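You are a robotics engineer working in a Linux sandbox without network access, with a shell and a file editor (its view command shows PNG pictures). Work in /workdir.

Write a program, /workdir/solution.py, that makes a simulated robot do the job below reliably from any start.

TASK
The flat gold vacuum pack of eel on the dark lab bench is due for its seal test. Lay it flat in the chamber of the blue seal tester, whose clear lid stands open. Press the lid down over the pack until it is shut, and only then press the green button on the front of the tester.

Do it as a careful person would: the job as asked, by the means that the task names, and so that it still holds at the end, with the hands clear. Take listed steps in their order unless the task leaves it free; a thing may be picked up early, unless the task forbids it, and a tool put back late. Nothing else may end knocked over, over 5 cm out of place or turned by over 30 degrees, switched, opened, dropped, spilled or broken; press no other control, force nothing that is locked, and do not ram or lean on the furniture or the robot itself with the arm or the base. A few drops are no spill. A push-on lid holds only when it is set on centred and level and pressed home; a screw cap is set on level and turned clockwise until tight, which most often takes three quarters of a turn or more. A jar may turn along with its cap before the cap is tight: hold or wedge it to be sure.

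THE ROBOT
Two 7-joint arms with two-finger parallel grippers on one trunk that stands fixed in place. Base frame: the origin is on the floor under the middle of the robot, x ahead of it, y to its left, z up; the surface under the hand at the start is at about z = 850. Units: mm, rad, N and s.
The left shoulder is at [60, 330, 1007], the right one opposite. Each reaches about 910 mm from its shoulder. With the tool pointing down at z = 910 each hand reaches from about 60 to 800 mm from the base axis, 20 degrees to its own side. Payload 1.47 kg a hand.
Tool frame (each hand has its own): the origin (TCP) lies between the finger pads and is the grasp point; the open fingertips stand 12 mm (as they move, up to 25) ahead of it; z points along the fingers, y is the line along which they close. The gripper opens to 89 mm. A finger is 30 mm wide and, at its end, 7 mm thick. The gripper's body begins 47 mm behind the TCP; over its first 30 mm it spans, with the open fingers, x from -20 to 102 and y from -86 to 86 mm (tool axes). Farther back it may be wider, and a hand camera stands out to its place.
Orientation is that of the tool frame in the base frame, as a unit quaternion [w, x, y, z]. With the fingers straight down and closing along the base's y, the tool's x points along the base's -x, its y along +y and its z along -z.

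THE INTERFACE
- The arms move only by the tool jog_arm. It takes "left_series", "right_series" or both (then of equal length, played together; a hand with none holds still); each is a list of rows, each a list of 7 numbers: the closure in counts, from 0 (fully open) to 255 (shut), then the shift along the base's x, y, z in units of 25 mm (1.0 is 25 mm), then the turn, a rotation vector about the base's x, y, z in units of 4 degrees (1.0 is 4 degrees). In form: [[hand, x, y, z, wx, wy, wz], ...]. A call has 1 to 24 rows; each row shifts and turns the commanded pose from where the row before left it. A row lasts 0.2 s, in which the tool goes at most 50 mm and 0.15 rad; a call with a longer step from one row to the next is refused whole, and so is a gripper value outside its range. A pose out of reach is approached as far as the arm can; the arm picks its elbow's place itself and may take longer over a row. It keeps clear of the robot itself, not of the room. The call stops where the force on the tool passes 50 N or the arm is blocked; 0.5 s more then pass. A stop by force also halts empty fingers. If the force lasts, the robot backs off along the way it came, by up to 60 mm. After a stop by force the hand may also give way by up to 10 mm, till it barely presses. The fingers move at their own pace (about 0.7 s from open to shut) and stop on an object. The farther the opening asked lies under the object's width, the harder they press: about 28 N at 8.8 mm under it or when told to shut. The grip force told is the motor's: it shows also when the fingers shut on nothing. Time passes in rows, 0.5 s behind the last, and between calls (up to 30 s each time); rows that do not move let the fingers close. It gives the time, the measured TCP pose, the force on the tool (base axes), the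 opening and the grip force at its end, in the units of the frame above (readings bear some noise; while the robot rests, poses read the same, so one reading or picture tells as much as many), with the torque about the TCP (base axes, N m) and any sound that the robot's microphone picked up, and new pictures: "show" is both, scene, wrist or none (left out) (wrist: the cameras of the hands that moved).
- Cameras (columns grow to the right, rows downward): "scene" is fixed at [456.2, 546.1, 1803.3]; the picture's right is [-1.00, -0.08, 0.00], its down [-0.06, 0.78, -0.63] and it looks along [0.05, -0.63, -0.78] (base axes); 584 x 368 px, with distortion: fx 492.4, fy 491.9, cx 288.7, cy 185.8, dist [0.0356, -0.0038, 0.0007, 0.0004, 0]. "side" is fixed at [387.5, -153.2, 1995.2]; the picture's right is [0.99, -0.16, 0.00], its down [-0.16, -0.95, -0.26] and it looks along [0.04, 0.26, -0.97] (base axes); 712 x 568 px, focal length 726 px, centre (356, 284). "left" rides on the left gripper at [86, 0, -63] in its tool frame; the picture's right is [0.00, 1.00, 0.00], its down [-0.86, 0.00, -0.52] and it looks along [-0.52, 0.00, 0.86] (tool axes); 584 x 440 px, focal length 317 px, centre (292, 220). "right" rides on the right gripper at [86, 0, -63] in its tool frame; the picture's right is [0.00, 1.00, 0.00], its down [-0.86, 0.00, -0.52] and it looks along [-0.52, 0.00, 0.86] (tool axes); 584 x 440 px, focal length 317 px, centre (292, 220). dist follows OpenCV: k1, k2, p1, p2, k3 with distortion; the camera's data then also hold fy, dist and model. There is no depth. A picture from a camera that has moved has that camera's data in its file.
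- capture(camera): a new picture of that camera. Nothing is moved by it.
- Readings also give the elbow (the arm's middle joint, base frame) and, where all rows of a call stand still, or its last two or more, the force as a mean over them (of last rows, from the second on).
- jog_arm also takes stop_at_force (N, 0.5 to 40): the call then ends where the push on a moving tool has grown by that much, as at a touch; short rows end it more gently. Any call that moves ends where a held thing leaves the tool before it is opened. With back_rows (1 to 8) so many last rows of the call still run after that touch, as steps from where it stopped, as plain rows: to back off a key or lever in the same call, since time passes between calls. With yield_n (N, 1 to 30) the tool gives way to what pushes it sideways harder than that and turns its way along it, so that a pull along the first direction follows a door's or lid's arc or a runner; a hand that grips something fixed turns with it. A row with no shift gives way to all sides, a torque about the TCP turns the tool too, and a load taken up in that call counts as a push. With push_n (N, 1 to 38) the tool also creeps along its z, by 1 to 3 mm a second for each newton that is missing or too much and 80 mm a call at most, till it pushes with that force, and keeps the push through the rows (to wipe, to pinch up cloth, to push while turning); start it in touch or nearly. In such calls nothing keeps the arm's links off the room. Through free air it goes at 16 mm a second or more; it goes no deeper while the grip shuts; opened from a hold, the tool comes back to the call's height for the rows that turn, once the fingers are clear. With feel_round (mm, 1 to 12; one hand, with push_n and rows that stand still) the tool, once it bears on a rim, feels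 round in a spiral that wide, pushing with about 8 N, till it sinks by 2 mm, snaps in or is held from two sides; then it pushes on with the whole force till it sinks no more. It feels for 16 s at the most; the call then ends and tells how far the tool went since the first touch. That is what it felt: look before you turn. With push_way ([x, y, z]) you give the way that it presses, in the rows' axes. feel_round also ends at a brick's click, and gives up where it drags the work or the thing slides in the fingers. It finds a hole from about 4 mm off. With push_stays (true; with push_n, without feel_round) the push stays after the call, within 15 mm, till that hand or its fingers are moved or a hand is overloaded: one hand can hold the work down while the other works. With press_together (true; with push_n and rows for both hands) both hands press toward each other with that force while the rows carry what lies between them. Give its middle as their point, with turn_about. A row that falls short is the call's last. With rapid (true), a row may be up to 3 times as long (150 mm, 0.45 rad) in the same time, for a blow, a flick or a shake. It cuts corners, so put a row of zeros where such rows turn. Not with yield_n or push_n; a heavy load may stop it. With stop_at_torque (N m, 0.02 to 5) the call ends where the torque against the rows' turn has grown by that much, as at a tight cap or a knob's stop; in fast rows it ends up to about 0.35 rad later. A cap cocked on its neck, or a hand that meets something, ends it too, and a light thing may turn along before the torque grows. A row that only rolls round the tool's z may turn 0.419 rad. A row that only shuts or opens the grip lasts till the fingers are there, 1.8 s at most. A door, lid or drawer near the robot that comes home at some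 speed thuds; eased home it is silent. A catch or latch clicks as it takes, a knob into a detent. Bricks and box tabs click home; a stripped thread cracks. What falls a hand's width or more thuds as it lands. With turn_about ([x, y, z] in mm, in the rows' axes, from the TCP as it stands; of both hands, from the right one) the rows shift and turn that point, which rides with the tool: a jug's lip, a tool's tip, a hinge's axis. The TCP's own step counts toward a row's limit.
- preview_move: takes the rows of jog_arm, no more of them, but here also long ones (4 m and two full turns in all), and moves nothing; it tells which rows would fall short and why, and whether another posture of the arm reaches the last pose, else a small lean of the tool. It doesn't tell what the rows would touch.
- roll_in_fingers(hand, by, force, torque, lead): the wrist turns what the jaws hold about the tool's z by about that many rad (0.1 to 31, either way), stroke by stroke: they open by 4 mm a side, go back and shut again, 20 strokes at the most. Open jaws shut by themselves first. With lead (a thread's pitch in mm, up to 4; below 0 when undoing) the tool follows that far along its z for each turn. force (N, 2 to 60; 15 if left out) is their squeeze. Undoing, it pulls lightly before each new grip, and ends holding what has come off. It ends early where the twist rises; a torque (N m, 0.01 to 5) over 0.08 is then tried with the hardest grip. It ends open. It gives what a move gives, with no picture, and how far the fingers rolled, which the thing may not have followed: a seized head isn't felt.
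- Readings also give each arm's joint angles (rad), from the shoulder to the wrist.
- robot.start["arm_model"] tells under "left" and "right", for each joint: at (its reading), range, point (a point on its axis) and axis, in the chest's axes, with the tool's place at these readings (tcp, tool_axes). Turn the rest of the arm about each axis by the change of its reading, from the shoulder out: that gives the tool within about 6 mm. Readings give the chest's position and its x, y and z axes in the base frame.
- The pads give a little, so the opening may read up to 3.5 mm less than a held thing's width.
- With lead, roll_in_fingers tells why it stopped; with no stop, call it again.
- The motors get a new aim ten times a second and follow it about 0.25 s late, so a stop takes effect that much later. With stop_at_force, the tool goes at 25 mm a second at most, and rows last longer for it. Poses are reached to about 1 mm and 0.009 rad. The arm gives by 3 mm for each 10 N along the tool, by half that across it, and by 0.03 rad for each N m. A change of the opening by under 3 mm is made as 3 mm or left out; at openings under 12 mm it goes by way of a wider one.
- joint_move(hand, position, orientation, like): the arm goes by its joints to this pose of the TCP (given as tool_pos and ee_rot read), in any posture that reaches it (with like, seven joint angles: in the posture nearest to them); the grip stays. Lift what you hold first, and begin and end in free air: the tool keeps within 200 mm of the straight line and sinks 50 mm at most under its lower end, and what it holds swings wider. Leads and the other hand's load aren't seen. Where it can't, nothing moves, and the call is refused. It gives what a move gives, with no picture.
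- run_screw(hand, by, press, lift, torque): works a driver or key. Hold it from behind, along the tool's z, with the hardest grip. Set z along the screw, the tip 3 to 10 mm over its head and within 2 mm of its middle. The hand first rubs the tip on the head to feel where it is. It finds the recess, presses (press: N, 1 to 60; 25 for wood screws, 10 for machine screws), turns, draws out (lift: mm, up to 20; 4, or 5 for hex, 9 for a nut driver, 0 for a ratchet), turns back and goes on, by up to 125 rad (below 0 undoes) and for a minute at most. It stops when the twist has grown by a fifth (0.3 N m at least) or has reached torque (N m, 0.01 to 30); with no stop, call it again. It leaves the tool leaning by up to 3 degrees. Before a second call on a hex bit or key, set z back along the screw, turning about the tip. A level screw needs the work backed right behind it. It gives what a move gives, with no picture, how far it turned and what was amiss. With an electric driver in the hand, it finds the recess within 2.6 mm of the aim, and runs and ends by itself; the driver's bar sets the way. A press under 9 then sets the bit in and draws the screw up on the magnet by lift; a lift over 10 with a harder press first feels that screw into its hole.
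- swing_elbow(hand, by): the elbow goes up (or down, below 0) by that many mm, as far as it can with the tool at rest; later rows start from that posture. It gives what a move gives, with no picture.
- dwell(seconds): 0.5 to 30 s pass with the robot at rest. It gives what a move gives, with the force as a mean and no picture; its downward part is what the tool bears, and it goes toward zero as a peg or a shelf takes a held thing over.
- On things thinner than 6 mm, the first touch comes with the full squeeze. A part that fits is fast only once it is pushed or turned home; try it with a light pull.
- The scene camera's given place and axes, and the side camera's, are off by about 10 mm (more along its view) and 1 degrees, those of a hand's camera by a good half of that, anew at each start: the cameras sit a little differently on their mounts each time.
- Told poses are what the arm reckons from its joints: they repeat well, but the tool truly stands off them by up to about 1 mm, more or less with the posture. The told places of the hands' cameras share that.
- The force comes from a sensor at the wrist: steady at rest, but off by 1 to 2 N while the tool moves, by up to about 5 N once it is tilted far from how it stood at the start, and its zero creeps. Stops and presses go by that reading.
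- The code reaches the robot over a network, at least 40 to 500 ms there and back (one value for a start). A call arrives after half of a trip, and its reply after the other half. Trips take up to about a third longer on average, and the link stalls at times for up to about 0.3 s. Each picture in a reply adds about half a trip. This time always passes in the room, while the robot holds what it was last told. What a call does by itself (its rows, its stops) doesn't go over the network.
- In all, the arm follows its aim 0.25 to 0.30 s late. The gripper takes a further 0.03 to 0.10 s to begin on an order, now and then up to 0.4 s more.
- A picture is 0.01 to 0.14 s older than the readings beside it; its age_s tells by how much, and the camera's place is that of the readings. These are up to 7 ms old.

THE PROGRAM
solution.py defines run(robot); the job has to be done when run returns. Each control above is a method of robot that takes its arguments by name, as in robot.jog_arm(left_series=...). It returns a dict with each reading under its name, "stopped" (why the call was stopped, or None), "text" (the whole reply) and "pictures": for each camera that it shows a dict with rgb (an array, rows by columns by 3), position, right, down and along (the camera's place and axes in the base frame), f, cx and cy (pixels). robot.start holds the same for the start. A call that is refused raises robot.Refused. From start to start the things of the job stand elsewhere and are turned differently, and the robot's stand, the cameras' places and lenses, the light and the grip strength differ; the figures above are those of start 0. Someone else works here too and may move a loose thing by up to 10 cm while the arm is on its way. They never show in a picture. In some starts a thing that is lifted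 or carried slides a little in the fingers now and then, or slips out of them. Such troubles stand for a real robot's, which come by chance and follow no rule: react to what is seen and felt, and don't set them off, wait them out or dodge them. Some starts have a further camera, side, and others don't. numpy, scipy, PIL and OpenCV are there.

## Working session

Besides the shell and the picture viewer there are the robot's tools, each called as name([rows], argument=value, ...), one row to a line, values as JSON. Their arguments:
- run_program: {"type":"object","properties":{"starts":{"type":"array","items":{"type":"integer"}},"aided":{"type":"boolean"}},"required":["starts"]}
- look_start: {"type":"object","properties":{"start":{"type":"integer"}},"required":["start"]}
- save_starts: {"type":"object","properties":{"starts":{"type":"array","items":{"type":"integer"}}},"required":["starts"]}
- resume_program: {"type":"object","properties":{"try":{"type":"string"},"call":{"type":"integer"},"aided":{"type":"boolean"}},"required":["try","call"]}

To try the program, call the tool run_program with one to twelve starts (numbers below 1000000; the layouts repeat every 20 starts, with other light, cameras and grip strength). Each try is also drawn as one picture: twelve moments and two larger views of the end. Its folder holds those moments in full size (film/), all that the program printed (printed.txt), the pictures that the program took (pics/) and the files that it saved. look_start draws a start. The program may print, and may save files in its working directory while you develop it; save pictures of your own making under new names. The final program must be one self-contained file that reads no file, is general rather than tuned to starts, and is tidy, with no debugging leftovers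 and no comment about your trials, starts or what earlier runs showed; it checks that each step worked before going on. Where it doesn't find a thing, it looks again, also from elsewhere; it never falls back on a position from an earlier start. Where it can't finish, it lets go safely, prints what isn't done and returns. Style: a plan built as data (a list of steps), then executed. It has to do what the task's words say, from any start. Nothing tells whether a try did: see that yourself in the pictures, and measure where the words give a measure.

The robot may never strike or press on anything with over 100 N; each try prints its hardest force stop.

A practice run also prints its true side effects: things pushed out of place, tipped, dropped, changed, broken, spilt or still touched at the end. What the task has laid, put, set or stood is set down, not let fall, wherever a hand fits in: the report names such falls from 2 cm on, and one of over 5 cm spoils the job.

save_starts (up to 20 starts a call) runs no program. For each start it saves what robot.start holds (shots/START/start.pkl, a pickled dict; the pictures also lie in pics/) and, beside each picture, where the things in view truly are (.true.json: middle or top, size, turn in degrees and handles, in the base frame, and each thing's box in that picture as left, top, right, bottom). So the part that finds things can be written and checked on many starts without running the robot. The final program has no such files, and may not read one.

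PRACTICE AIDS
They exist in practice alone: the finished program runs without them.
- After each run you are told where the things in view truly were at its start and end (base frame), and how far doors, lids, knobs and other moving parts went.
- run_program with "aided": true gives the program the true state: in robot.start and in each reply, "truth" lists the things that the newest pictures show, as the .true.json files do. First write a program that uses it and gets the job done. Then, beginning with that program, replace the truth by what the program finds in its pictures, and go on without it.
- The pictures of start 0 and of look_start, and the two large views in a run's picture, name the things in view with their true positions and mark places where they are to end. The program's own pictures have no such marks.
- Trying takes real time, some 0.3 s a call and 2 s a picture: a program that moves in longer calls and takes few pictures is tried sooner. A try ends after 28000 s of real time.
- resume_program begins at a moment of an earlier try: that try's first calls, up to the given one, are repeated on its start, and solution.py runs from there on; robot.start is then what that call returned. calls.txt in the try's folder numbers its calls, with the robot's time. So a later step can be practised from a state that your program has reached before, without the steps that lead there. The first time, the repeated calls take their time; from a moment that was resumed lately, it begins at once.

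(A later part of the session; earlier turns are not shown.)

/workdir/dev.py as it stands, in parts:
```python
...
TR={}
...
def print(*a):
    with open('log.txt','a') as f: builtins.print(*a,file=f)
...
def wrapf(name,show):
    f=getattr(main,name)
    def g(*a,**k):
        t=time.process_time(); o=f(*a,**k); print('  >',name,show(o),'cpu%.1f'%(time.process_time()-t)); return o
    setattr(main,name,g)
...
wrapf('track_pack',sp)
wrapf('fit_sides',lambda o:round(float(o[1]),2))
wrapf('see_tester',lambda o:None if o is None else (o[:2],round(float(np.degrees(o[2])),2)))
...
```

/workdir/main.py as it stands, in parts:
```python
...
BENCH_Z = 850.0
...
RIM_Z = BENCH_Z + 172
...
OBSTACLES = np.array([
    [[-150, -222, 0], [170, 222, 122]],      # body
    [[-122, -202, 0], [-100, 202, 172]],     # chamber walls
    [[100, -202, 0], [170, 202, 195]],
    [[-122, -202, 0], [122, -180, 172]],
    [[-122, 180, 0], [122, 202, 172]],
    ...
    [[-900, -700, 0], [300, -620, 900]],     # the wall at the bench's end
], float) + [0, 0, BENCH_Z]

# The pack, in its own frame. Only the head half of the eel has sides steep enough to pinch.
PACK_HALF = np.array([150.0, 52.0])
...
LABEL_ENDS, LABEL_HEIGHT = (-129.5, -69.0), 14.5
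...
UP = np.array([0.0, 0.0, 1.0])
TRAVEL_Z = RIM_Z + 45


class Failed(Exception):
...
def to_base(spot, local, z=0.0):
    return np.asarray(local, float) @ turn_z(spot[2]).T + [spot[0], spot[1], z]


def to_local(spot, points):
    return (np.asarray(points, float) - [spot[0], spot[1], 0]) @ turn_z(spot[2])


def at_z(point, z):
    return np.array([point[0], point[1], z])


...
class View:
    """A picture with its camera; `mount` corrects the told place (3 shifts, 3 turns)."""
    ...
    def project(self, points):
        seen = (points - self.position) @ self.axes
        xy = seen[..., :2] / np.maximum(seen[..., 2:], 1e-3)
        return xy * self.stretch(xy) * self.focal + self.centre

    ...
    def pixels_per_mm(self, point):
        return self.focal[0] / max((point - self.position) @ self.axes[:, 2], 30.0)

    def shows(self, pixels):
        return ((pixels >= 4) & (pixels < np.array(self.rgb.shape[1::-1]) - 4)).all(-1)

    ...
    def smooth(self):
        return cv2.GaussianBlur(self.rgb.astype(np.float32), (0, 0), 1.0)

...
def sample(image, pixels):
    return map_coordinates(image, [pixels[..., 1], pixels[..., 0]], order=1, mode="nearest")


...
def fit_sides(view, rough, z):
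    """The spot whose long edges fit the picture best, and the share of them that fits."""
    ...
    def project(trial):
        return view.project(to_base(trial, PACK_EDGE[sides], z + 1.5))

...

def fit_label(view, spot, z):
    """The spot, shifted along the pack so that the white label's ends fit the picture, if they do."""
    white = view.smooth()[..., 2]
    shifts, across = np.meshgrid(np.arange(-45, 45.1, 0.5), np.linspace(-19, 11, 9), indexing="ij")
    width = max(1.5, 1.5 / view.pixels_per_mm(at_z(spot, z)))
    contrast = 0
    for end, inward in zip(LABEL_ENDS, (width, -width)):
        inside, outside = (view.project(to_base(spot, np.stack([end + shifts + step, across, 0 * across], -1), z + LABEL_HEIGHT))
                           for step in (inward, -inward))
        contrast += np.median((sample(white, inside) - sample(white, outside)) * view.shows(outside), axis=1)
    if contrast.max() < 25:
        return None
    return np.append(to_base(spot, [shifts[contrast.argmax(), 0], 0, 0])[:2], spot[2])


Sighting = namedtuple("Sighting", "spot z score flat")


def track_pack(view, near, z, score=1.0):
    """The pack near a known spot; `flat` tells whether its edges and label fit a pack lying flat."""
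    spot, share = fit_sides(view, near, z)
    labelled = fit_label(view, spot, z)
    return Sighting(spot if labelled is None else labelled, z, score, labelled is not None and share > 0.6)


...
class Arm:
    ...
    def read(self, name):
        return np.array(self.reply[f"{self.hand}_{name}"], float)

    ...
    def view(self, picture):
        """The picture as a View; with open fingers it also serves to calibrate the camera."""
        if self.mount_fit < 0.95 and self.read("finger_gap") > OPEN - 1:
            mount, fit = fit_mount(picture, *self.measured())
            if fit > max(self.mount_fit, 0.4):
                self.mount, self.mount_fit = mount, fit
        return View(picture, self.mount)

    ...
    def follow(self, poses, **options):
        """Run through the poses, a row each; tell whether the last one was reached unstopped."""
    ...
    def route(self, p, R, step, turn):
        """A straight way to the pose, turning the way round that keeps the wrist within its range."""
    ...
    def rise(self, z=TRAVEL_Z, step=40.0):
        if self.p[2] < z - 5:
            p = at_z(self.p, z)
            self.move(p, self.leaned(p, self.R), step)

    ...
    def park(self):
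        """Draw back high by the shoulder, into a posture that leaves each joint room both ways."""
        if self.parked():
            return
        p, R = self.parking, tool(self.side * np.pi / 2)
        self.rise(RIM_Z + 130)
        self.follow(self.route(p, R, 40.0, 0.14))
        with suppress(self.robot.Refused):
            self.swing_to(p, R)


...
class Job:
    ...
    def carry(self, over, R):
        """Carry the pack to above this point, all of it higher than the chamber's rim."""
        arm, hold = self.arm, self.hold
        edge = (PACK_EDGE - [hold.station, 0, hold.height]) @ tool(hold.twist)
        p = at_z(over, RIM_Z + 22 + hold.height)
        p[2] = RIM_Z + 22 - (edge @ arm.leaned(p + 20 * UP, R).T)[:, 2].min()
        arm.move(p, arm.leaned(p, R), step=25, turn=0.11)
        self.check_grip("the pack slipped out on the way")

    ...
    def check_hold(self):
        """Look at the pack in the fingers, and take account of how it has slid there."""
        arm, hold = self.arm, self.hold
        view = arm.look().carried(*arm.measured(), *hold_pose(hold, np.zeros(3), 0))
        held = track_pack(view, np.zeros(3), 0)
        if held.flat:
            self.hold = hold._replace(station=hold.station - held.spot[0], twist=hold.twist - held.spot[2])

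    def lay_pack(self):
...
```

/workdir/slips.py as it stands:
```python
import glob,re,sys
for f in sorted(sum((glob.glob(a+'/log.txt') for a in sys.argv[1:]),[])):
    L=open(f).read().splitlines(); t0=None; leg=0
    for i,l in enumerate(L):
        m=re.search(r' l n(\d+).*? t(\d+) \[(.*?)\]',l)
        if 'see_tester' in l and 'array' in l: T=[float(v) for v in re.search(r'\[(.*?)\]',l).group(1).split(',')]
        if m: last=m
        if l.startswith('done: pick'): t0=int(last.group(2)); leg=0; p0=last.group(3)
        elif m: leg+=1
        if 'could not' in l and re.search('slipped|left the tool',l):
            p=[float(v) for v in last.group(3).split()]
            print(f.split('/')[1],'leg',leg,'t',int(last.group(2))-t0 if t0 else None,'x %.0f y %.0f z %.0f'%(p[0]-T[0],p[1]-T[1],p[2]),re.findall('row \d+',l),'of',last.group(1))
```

```bash
cd /workdir && python3 slips.py 'runs/0*'; grep -H "IN HAND" runs/0*/log.txt | sed 's/runs\///; s/log.txt//' | cut -c1-170 | tail -50
```

```text
015_start0 leg 1 t 2 x -298 y -231 z 887 ['row 3'] of 3
015_start1 leg 2 t 5 x -236 y -59 z 1066 ['row 9'] of 12
015_start1 leg 1 t 1 x -248 y -90 z 980 ['row 5'] of 8
015_start17 leg 1 t 2 x -233 y -305 z 976 ['row 5'] of 8
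017_start20 leg 7 t 15 x -2 y -48 z 1010 [] of 10
017_start22 leg 2 t 3 x -243 y 120 z 1064 ['row 4'] of 6
021_start22 leg 1 t 1 x -249 y 203 z 1039 ['row 7'] of 8
021_start22 leg 3 t 5 x -240 y 47 z 1065 ['row 8'] of 8
021_start47 leg 1 t 3 x -193 y -351 z 1077 ['row 9'] of 9
021_start52 leg 2 t 4 x -268 y -196 z 1022 ['row 7'] of 8
022_start35 leg 6 t 14 x -4 y -45 z 1026 [] of 13
022_start38 leg 1 t 1 x -246 y -58 z 889 ['row 1'] of 3
014_start10/:  > track_pack IN HAND [ 2.5 -2.1] -0.0 flat False true [586.0, 150.0, 1052.0] yaw -90.0 tilt 0 cpu0.0
014_start11/:  > track_pack IN HAND [1.  3.4] 0.5 flat False true [686.0, 150.0, 1049.0] yaw -93.0 tilt 7 cpu0.0
014_start2/:  > track_pack IN HAND [ 1.8 -0.6] -0.5 flat False true [638.0, 98.0, 1052.0] yaw -90.0 tilt 0 cpu0.0
014_start3/:  > track_pack IN HAND [-0.8  1.1] 0.4 flat False true [637.0, 48.0, 1053.0] yaw -91.0 tilt 0 cpu0.0
014_start5/:  > track_pack IN HAND [-3.  -0.3] 0.2 flat True true [687.0, 49.0, 1068.0] yaw -91.0 tilt 9 cpu0.0
014_start6/:  > track_pack IN HAND [-3.3 -0.4] -0.7 flat True true [589.0, 147.0, 1052.0] yaw 89.0 tilt 0 cpu0.0
014_start8/:  > track_pack IN HAND [-36.    1.7] -0.0 flat False true [636.0, 100.0, 1059.0] yaw 90.0 tilt 2 cpu0.0
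014_start9/:  > track_pack IN HAND [-1.   0.6] 0.8 flat False true [586.0, 150.0, 1051.0] yaw 90.0 tilt 0 cpu0.0
015_start0/:  > track_pack IN HAND [-0.7 -4.3] -3.0 flat False true [586.0, 149.0, 1047.0] yaw 90.0 tilt 5 cpu0.0
015_start1/:  > track_pack IN HAND [ 1.  -1.4] -0.3 flat True true [585.0, 51.0, 1051.0] yaw -91.0 tilt 0 cpu0.0
015_start12/:  > track_pack IN HAND [-1.  -0.5] 0.2 flat True true [635.0, 149.0, 1052.0] yaw -91.0 tilt 1 cpu0.0
015_start13/:  > track_pack IN HAND [ 0.1 -0.9] -0.6 flat False true [635.0, 99.0, 1052.0] yaw -90.0 tilt 0 cpu0.0
015_start14/:  > track_pack IN HAND [2.6 0.5] 0.5 flat True true [587.0, 44.0, 1051.0] yaw -90.0 tilt 0 cpu0.0
015_start15/:  > track_pack IN HAND [ 3.3 -0.3] -0.5 flat True true [635.0, 101.0, 1059.0] yaw 90.0 tilt 3 cpu0.0
015_start16/:  > track_pack IN HAND [ 0.  -1.1] -0.3 flat True true [586.0, 149.0, 1051.0] yaw -91.0 tilt 0 cpu0.0
015_start17/:  > track_pack IN HAND [-1.2 -2.9] -2.5 flat False true [586.0, 96.0, 1047.0] yaw 90.0 tilt 5 cpu0.0
015_start18/:  > track_pack IN HAND [-1.  -0.6] 0.1 flat True true [585.0, 48.0, 1053.0] yaw -90.0 tilt 0 cpu0.0
015_start19/:  > track_pack IN HAND [-1.  -1.3] -0.2 flat False true [634.0, 102.0, 1051.0] yaw -91.0 tilt 0 cpu0.0
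015_start4/:  > track_pack IN HAND [ 1.  -0.3] 0.1 flat True true [635.0, 150.0, 1052.0] yaw 90.0 tilt 0 cpu0.0
015_start7/:  > track_pack IN HAND [-1.  -0.1] -0.3 flat True true [637.0, 147.0, 1052.0] yaw 89.0 tilt 1 cpu0.0
017_start20/:  > track_pack IN HAND [ 2.  -0.3] -0.1 flat True true [588.0, 151.0, 1051.0] yaw 89.0 tilt 1 cpu0.0
017_start20/:  > track_pack IN HAND [-0.5 -0.9] -0.0 flat True true [584.0, 149.0, 991.0] yaw 89.0 tilt 0 cpu0.0
017_start21/:  > track_pack IN HAND [0.1 0.6] 0.6 flat True true [587.0, 46.0, 1052.0] yaw -91.0 tilt 0 cpu0.0
017_start22/:  > track_pack IN HAND [ 2.5 -0.4] -0.3 flat True true [635.0, 97.0, 1051.0] yaw -91.0 tilt 0 cpu0.0
017_start23/:  > track_pack IN HAND [2.2 0.9] 0.5 flat False true [636.0, 47.0, 1053.0] yaw -91.0 tilt 0 cpu0.0
017_start24/:  > track_pack IN HAND [ 1.1 -1.5] -0.6 flat False true [635.0, 152.0, 1052.0] yaw 89.0 tilt 1 cpu0.0
017_start25/:  > track_pack IN HAND [-2.5  1. ] 0.2 flat True true [688.0, 46.0, 1068.0] yaw -90.0 tilt 9 cpu0.0
017_start26/:  > track_pack IN HAND [-4.6 -0.5] 0.6 flat False true [586.0, 148.0, 1052.0] yaw 89.0 tilt 0 cpu0.0
017_start27/:  > track_pack IN HAND [1.  0.6] 0.2 flat True true [636.0, 148.0, 1052.0] yaw 89.0 tilt 0 cpu0.0
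017_start28/:  > track_pack IN HAND [-0.7  0.3] -0.1 flat True true [638.0, 101.0, 1059.0] yaw 90.0 tilt 2 cpu0.0
017_start29/:  > track_pack IN HAND [-0.6  0.5] 0.3 flat True true [586.0, 152.0, 1052.0] yaw 90.0 tilt 0 cpu0.0
017_start31/:  > track_pack IN HAND [ 3.  -0.3] -0.1 flat True true [689.0, 146.0, 1057.0] yaw -90.0 tilt 3 cpu0.0
021_start22/:  > track_pack IN HAND [-0.8  5. ] 2.9 flat False true [636.0, 98.0, 1046.0] yaw -90.0 tilt 6 cpu0.0
021_start30/:  > track_pack IN HAND [ 1.8 -0.7] -0.4 flat True true [587.0, 145.0, 1052.0] yaw -91.0 tilt 0 cpu0.0
022_start32/:  > track_pack IN HAND [2.7 2.9] 1.3 flat False true [635.0, 147.0, 1049.0] yaw -91.0 tilt 3 cpu0.0
022_start33/:  > track_pack IN HAND [ 1.  -0.7] -0.1 flat True true [634.0, 97.0, 1051.0] yaw -90.0 tilt 0 cpu0.0
022_start34/:  > track_pack IN HAND [ 2.4 -2. ] -0.7 flat False true [587.0, 48.0, 1052.0] yaw -90.0 tilt 0 cpu0.0
022_start35/:  > track_pack IN HAND [ 0.1 -2.7] -1.6 flat False true [637.0, 98.0, 1056.0] yaw 90.0 tilt 6 cpu0.0
022_start35/:  > track_pack IN HAND [ 0.8 -0.5] -0.8 flat True true [639.0, 96.0, 991.0] yaw 89.0 tilt 0 cpu0.0
022_start36/:  > track_pack IN HAND [ 1.  -0.3] -0.5 flat True true [587.0, 149.0, 1051.0] yaw -90.0 tilt 1 cpu0.0
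022_start37/:  > track_pack IN HAND [ 1.9 -0.5] -0.3 flat True true [587.0, 101.0, 1052.0] yaw 89.0 tilt 0 cpu0.0
022_start38/:  > track_pack IN HAND [ 0.5 -0. ] -0.4 flat True true [584.0, 47.0, 1051.0] yaw -91.0 tilt 1 cpu0.0
022_start39/:  > track_pack IN HAND [-1.5 -0.9] 0.4 flat True true [637.0, 105.0, 1052.0] yaw -90.0 tilt 0 cpu0.0
022_start40/:  > track_pack IN HAND [ 0.  -0.2] -0.9 flat True true [587.0, 148.0, 1051.0] yaw 89.0 tilt 1 cpu0.0
022_start42/:  > track_pack IN HAND [-0.1 -0.1] 0.3 flat True true [637.0, 103.0, 1051.0] yaw -90.0 tilt 0 cpu0.0
022_start55/:  > track_pack IN HAND [-2.5  0.3] -0.0 flat True true [638.0, 97.0, 1057.0] yaw 89.0 tilt 3 cpu0.0
022_start62/:  > track_pack IN HAND [ 1.5 -0.3] 0.1 flat True true [635.0, 100.0, 1052.0] yaw -90.0 tilt 1 cpu0.0/workdir/slips.py:12: SyntaxWarning: invalid escape sequence '\d'
  print(f.split('/')[1],'leg',leg,'t',int(last.group(2))-t0 if t0 else None,'x %.0f y %.0f z %.0f'%(p[0]-T[0],p[1]-T[1],p[2]),re.findall('row \d+',l),'of',last.group(1))
```

```bash
cd /workdir && cat > t_inhand.py <<'EOF'
import glob,pickle,cv2,numpy as np,main
def load(f):
    d=pickle.load(open(f,'rb')); v=main.View.__new__(main.View); v.__dict__.update(d['view']); v.rgb=cv2.imdecode(v.rgb,1); return v,d
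if __name__=='__main__':
    ims=[]
    for f in sorted(glob.glob('runs/*/tp_*.pkl')):
        v,d=load(f)
        if d['z']!=0: continue
        o=main.track_pack(v,d['near'],0)
        im=v.rgb[...,::-1].copy()
        for p in v.project(main.to_base(o.spot,main.PACK_EDGE,1.5)): cv2.circle(im,tuple(int(round(x)) for x in np.clip(p,-99,999)),1,(255,0,255),-1)
        for e in main.LABEL_ENDS:
            for p in v.project(main.to_base(o.spot,[[e,t,0] for t in range(-19,12,5)],main.LABEL_HEIGHT)): cv2.circle(im,tuple(int(round(x)) for x in np.clip(p,-99,999)),2,(0,0,255),-1)
        im=cv2.resize(im,None,fx=.55,fy=.55); cv2.putText(im,f[5:-4]+' %d'%o.flat,(3,14),0,.45,(0,255,255),1); ims.append(im)
    while len(ims)%5: ims.append(ims[0]*0)
    cv2.imwrite('v/t.png',np.vstack([np.hstack(ims[i:i+5]) for i in range(0,len(ims),5)]))
    print(len(ims))
EOF
python3 t_inhand.py
```

```text
15
```

View /workdir/v/t.png

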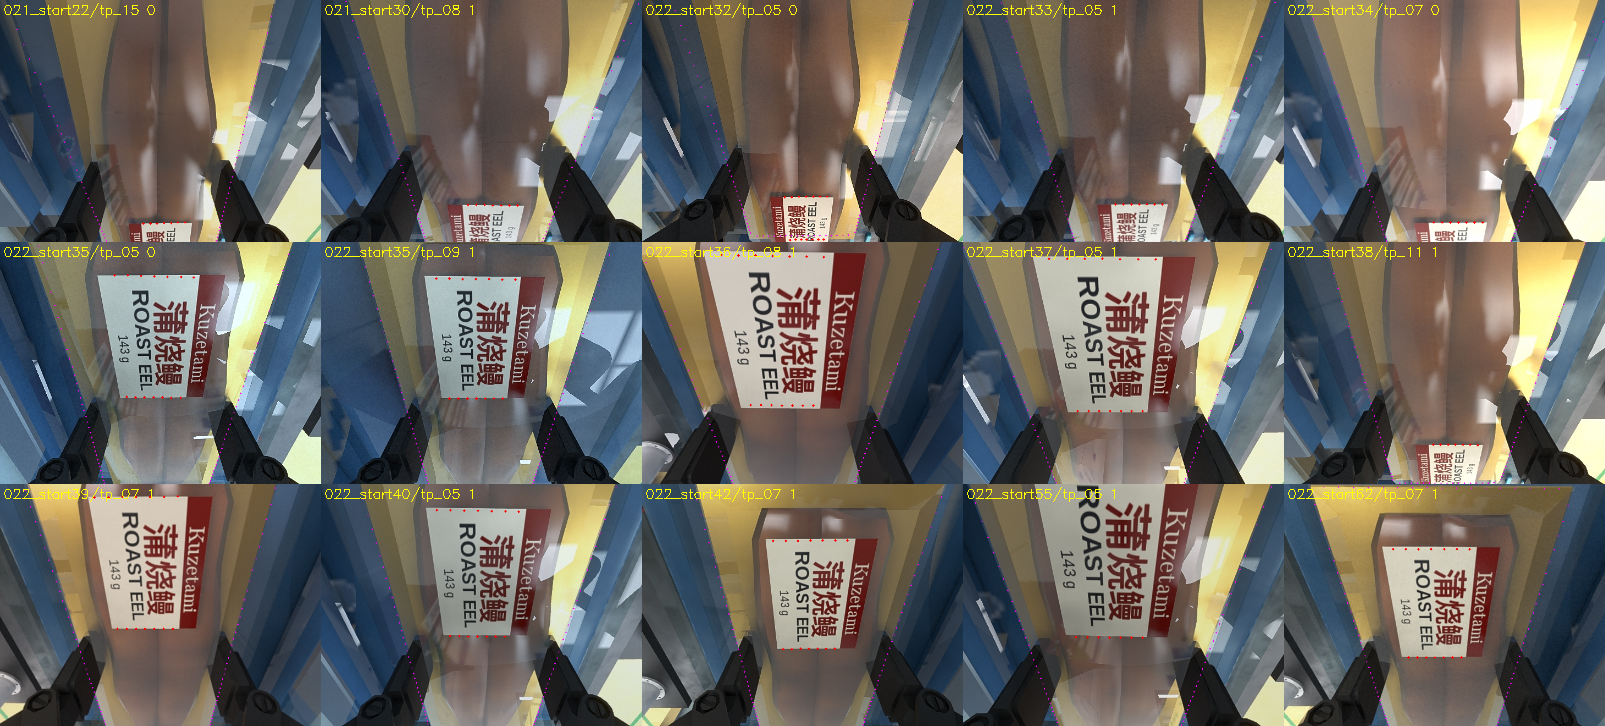

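```bash
cd /workdir && cat > t_label.py <<'EOF'
import glob,numpy as np,main
from main import *
from t_inhand import load
def scores_old(view,spot,z):
    white = view.smooth()[..., 2]
    shifts, across = np.meshgrid(np.arange(-45, 45.1, 0.5), np.linspace(-19, 11, 9), indexing="ij")
    width = max(1.5, 1.5 / view.pixels_per_mm(at_z(spot, z)))
    contrast = 0
    for end, inward in zip(LABEL_ENDS, (width, -width)):
        inside, outside = (view.project(to_base(spot, np.stack([end + shifts + step, across, 0 * across], -1), z + LABEL_HEIGHT))
                           for step in (inward, -inward))
        contrast += np.median((sample(white, inside) - sample(white, outside)) * view.shows(outside), axis=1)
    return shifts[:,0],contrast
def scores_new(view,spot,z):
    white = view.smooth().min(2)
    shifts, across = np.meshgrid(np.arange(-45, 45.1, 0.5), np.linspace(-19, 11, 9), indexing="ij")
    width = max(1.5, 1.5 / view.pixels_per_mm(at_z(spot, z)))
    def whiteness(along):
        pixels = view.project(to_base(spot, np.stack([along + shifts, across, 0 * across], -1), z + LABEL_HEIGHT))
        return np.where(view.shows(pixels).all(1), np.percentile(sample(white, pixels), 65, axis=1), np.nan)
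    contrast = 0
    for end, inward in zip(LABEL_ENDS, (1, -1)):
        outside = np.max([whiteness(end - inward * (width + step)) for step in (0, 2, 4, 6)], axis=0)
        contrast += np.nan_to_num(whiteness(end + inward * width) - outside)
    return shifts[:,0],contrast
rows=[]
for f in sorted(glob.glob('runs/*/tp_*.pkl')):
    v,d=load(f)
    spot,share=fit_sides(v,d['near'],d['z'])
    t=d['truth']
    if d['z']==0: true=0
    elif t: true=to_local(spot,np.array(t['centre']))[0]
    else: continue
    if abs(true)>40: continue
    r=[]
    for fn in (scores_old,scores_new):
        s,c=fn(v,spot,d['z']); i=c.argmax(); r+=[s[i]-true,c[i],c[np.abs(s-s[i])>6].max()]
    rows.append((f,d['z'],share,r))
R=np.array([r[3] for r in rows]); np.set_printoptions(precision=1,suppress=True)
print(len(R))
for k,n in ((0,'old'),(3,'new')):
    print(n,'err pct',np.percentile(np.abs(R[:,k]),[50,90,99,100]),'peak min',np.sort(R[:,k+1])[:8],'second/peak',np.sort(R[:,k+2]/R[:,k+1])[-8:].round(2).tolist())
for f,z,share,r in rows:
    if z==0 or abs(r[0])>6 or abs(r[3])>6 or r[4]<40: print(f,z,round(share,2),np.array(r))
EOF
python3 t_label.py
```

```text
169
old err pct [ 1.8 16.9 43.  47.8] peak min [0. 0. 0. 0. 0. 0. 0. 0.] second/peak [nan, nan, nan, nan, nan, nan, nan, nan]
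new err pct [ 1.8 18.4 41.9 46.9] peak min [0. 0. 0. 0. 0. 0. 0. 0.] second/peak [nan, nan, nan, nan, nan, nan, nan, nan]
runs/021_start22/tp_07.pkl 850.0 0.94 [ 18.8 209.6  31.6  18.8 210.6  22.8]
runs/021_start22/tp_10.pkl 850.0 0.99 [ 18.3 167.8  28.3  18.3 170.   27.1]
runs/021_start22/tp_15.pkl 0 0.44 [  0.  128.2  15.4  -0.5 122.4   1.8]
runs/021_start30/tp_01.pkl 850.0 0.65 [-35.6   0.    0.  -35.6   0.    0. ]
runs/021_start30/tp_08.pkl 0 0.72 [  1.5 127.   55.1   1.5 116.3   9.9]
runs/021_start44/tp_04.pkl 850.0 0.11 [26.3  3.   2.4 26.3  9.8  7.1]
runs/021_start46/tp_00.pkl 850.0 0.96 [-39.   0.   0. -39.   0.   0.]
runs/021_start46/tp_02.pkl 850.0 0.8 [-37.6   0.    0.  -37.6   0.    0. ]
runs/021_start47/tp_05.pkl 850.0 0.97 [-10.1 129.7  47.8 -11.1 134.4  47.5]
runs/021_start49/tp_00.pkl 850.0 0.94 [ 47.8   0.2   0.  -41.7   0.    0. ]
runs/021_start49/tp_01.pkl 850.0 0.77 [44.6  1.4  1.4 40.1  8.8  1.4]
runs/021_start49/tp_02.pkl 850.0 0.8 [-42.3   0.    0.  -42.3   0.    0. ]
runs/021_start52/tp_01.pkl 850.0 0.98 [-16.6 174.8  30.9 -16.6 173.2  20. ]
runs/021_start52/tp_05.pkl 850.0 0.75 [ 24.2 124.4  23.4  24.2 126.5  24.2]
runs/021_start55/tp_04.pkl 850.0 0.22 [-18.9   3.1   1.8 -18.9  10.1   6.5]
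runs/021_start55/tp_07.pkl 850.0 0.49 [-13.  135.2  22.2 -13.5 140.4  11.3]
runs/021_start55/tp_09.pkl 850.0 0.49 [-13.  137.4  22.2 -13.5 142.    9.7]
runs/021_start55/tp_11.pkl 850.0 0.49 [-13.  137.2  22.6 -13.5 141.8   9.5]
runs/021_start55/tp_13.pkl 850.0 0.49 [-13.5 140.   15.3 -13.5 143.2   9.4]
runs/021_start56/tp_01.pkl 850.0 0.93 [ -8.6 159.5  21.   -8.1 162.1  16.8]
runs/021_start56/tp_02.pkl 850.0 0.08 [ 22.5  57.6  56.4  -8.  102.   93.8]
runs/022_start32/tp_05.pkl 0 0.53 [  2.5 131.2  56.5   1.5 120.6  13.2]
runs/022_start33/tp_05.pkl 0 0.73 [  1.  128.3  26.    0.5 121.7   7.4]
runs/022_start34/tp_07.pkl 0 0.56 [  2.5 145.9  32.2   2.  137.6   9.2]
runs/022_start35/tp_00.pkl 850.0 0.11 [12.4 59.7 55.3 46.9  4.5  2.4]
runs/022_start35/tp_02.pkl 850.0 0.35 [-38.8   0.    0.  -38.8   0.    0. ]
runs/022_start35/tp_05.pkl 0 0.55 [  0.  191.2  87.6   0.  150.1   8.2]
runs/022_start35/tp_06.pkl 972.0 1.0 [20.1 83.5 18.3 19.6 97.8 31.9]
runs/022_start35/tp_09.pkl 0 0.71 [  1.  195.4  54.2   0.  144.3  10.1]
runs/022_start36/tp_02.pkl 850.0 0.09 [-10.2  53.5  39.8 -27.2  93.   80.6]
runs/022_start36/tp_08.pkl 0 0.67 [  1.  112.   71.3   2.5 100.6  12.8]
runs/022_start37/tp_05.pkl 0 0.67 [  2.  181.2  82.8   2.   59.5   9.5]
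runs/022_start38/tp_11.pkl 0 0.77 [  0.5 120.   29.4   0.  112.2   6.6]
runs/022_start39/tp_01.pkl 850.0 0.5 [-38.1   0.    0.  -38.1   0.    0. ]
runs/022_start39/tp_07.pkl 0 0.74 [ -1.5 176.8  74.2  -1.5  98.7   3.9]
runs/022_start40/tp_00.pkl 850.0 0.92 [-40.5   0.    0.  -40.5   0.    0. ]
runs/022_start40/tp_02.pkl 850.0 0.92 [-38.7   0.    0.  -38.7   0.    0. ]
runs/022_start40/tp_05.pkl 0 0.72 [  0.  171.2  25.2   0.5 122.5   9.9]
runs/022_start42/tp_07.pkl 0 0.7 [  0.  199.3  48.8   0.  136.7  61.1]
runs/022_start55/tp_05.pkl 0 0.68 [-2.5 53.3 52.5 -4.  52.8 12.5]
runs/022_start62/tp_07.pkl 0 0.71 [  1.5 215.1  44.2   1.  149.3  64.8]/workdir/t_label.py:42: RuntimeWarning: invalid value encountered in divide
  print(n,'err pct',np.percentile(np.abs(R[:,k]),[50,90,99,100]),'peak min',np.sort(R[:,k+1])[:8],'second/peak',np.sort(R[:,k+2]/R[:,k+1])[-8:].round(2).tolist())
```

```bash
cd /workdir && cp main.py old/main_v3.py && python3 - <<'EOF'
s=open('main.py').read()
def rep(a,b):
    global s
    assert s.count(a)==1,(s.count(a),a)
    s=s.replace(a,b)
a=s.index('def fit_label'); b=s.index('Sighting = namedtuple')
s=s[:a]+'''def fit_label(view, spot, z):
    """The spot, shifted along the pack so that the white label's ends fit the picture, if they do."""
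    white = view.smooth().min(2)
    shifts, across = np.meshgrid(np.arange(-45, 45.1, 0.5), np.linspace(-19, 11, 9), indexing="ij")
    blur = max(1.5, 1.5 / view.pixels_per_mm(at_z(spot, z)))

    def whiteness(along):
        pixels = view.project(to_base(spot, np.stack([along + shifts, across, 0 * across], -1), z + LABEL_HEIGHT))
        return np.where(view.shows(pixels).all(1), np.percentile(sample(white, pixels), 65, axis=1), np.nan)

    contrast = 0
    for end, inward in zip(LABEL_ENDS, (1, -1)):
        outside = np.max([whiteness(end - inward * (blur + step)) for step in (0, 2, 4, 6)], axis=0)
        contrast += np.nan_to_num(whiteness(end + inward * blur) - outside)
    if contrast.max() < 25:
        return None
    return np.append(to_base(spot, [shifts[contrast.argmax(), 0], 0, 0])[:2], spot[2])


'''+s[b:]
rep('''        held = track_pack(view, np.zeros(3), 0)
        if held.flat:
            self.hold = hold._replace(station=hold.station - held.spot[0], twist=hold.twist - held.spot[2])
''','''        held = fit_label(view, np.zeros(3), 0)
        if held is not None:
            self.hold = hold._replace(station=hold.station - held[0])
''')
rep('''        self.rise(RIM_Z + 130)
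        self.follow(self.route(p, R, 40.0, 0.14))
''','''        self.rise(RIM_Z + 130)
        if self.side != WALL_SIDE:  # on a straight way the elbow swings outward
            self.follow(self.route(p, R, 40.0, 0.14))
''')
rep('''], float) + [0, 0, BENCH_Z]
''','''], float) + [0, 0, BENCH_Z]
WALL_SIDE = np.sign(OBSTACLES[-1, 0, 1])
''')
rep('''        p = at_z(over, RIM_Z + 22 + hold.height)
        p[2] = RIM_Z + 22 - (edge''','''        p = at_z(over, CARRY_Z + hold.height)
        p[2] = CARRY_Z - (edge''')
rep('''TRAVEL_Z = RIM_Z + 45
''','''TRAVEL_Z = RIM_Z + 45
CARRY_Z = RIM_Z + 36                         # leaves room for the pack's tail to sag in the fingers
''')
open('main.py','w').write(s)
d=open('dev.py').read()
d=d.replace("wrapf('fit_sides'","_fl=main.fit_label\ndef fl(view,spot,z):\n    o=_fl(view,spot,z)\n    if z==0: print('  > IN HAND',o,TR.get('vacuum-packed eel',{}).get('tilt'))\n    return o\nmain.fit_label=fl\nwrapf('fit_sides'")
open('dev.py','w').write(d)
EOF
cat solution.py; python3 -c "import main"
```

```text
import sys; sys.path.insert(0,'/workdir')
from dev import run
```

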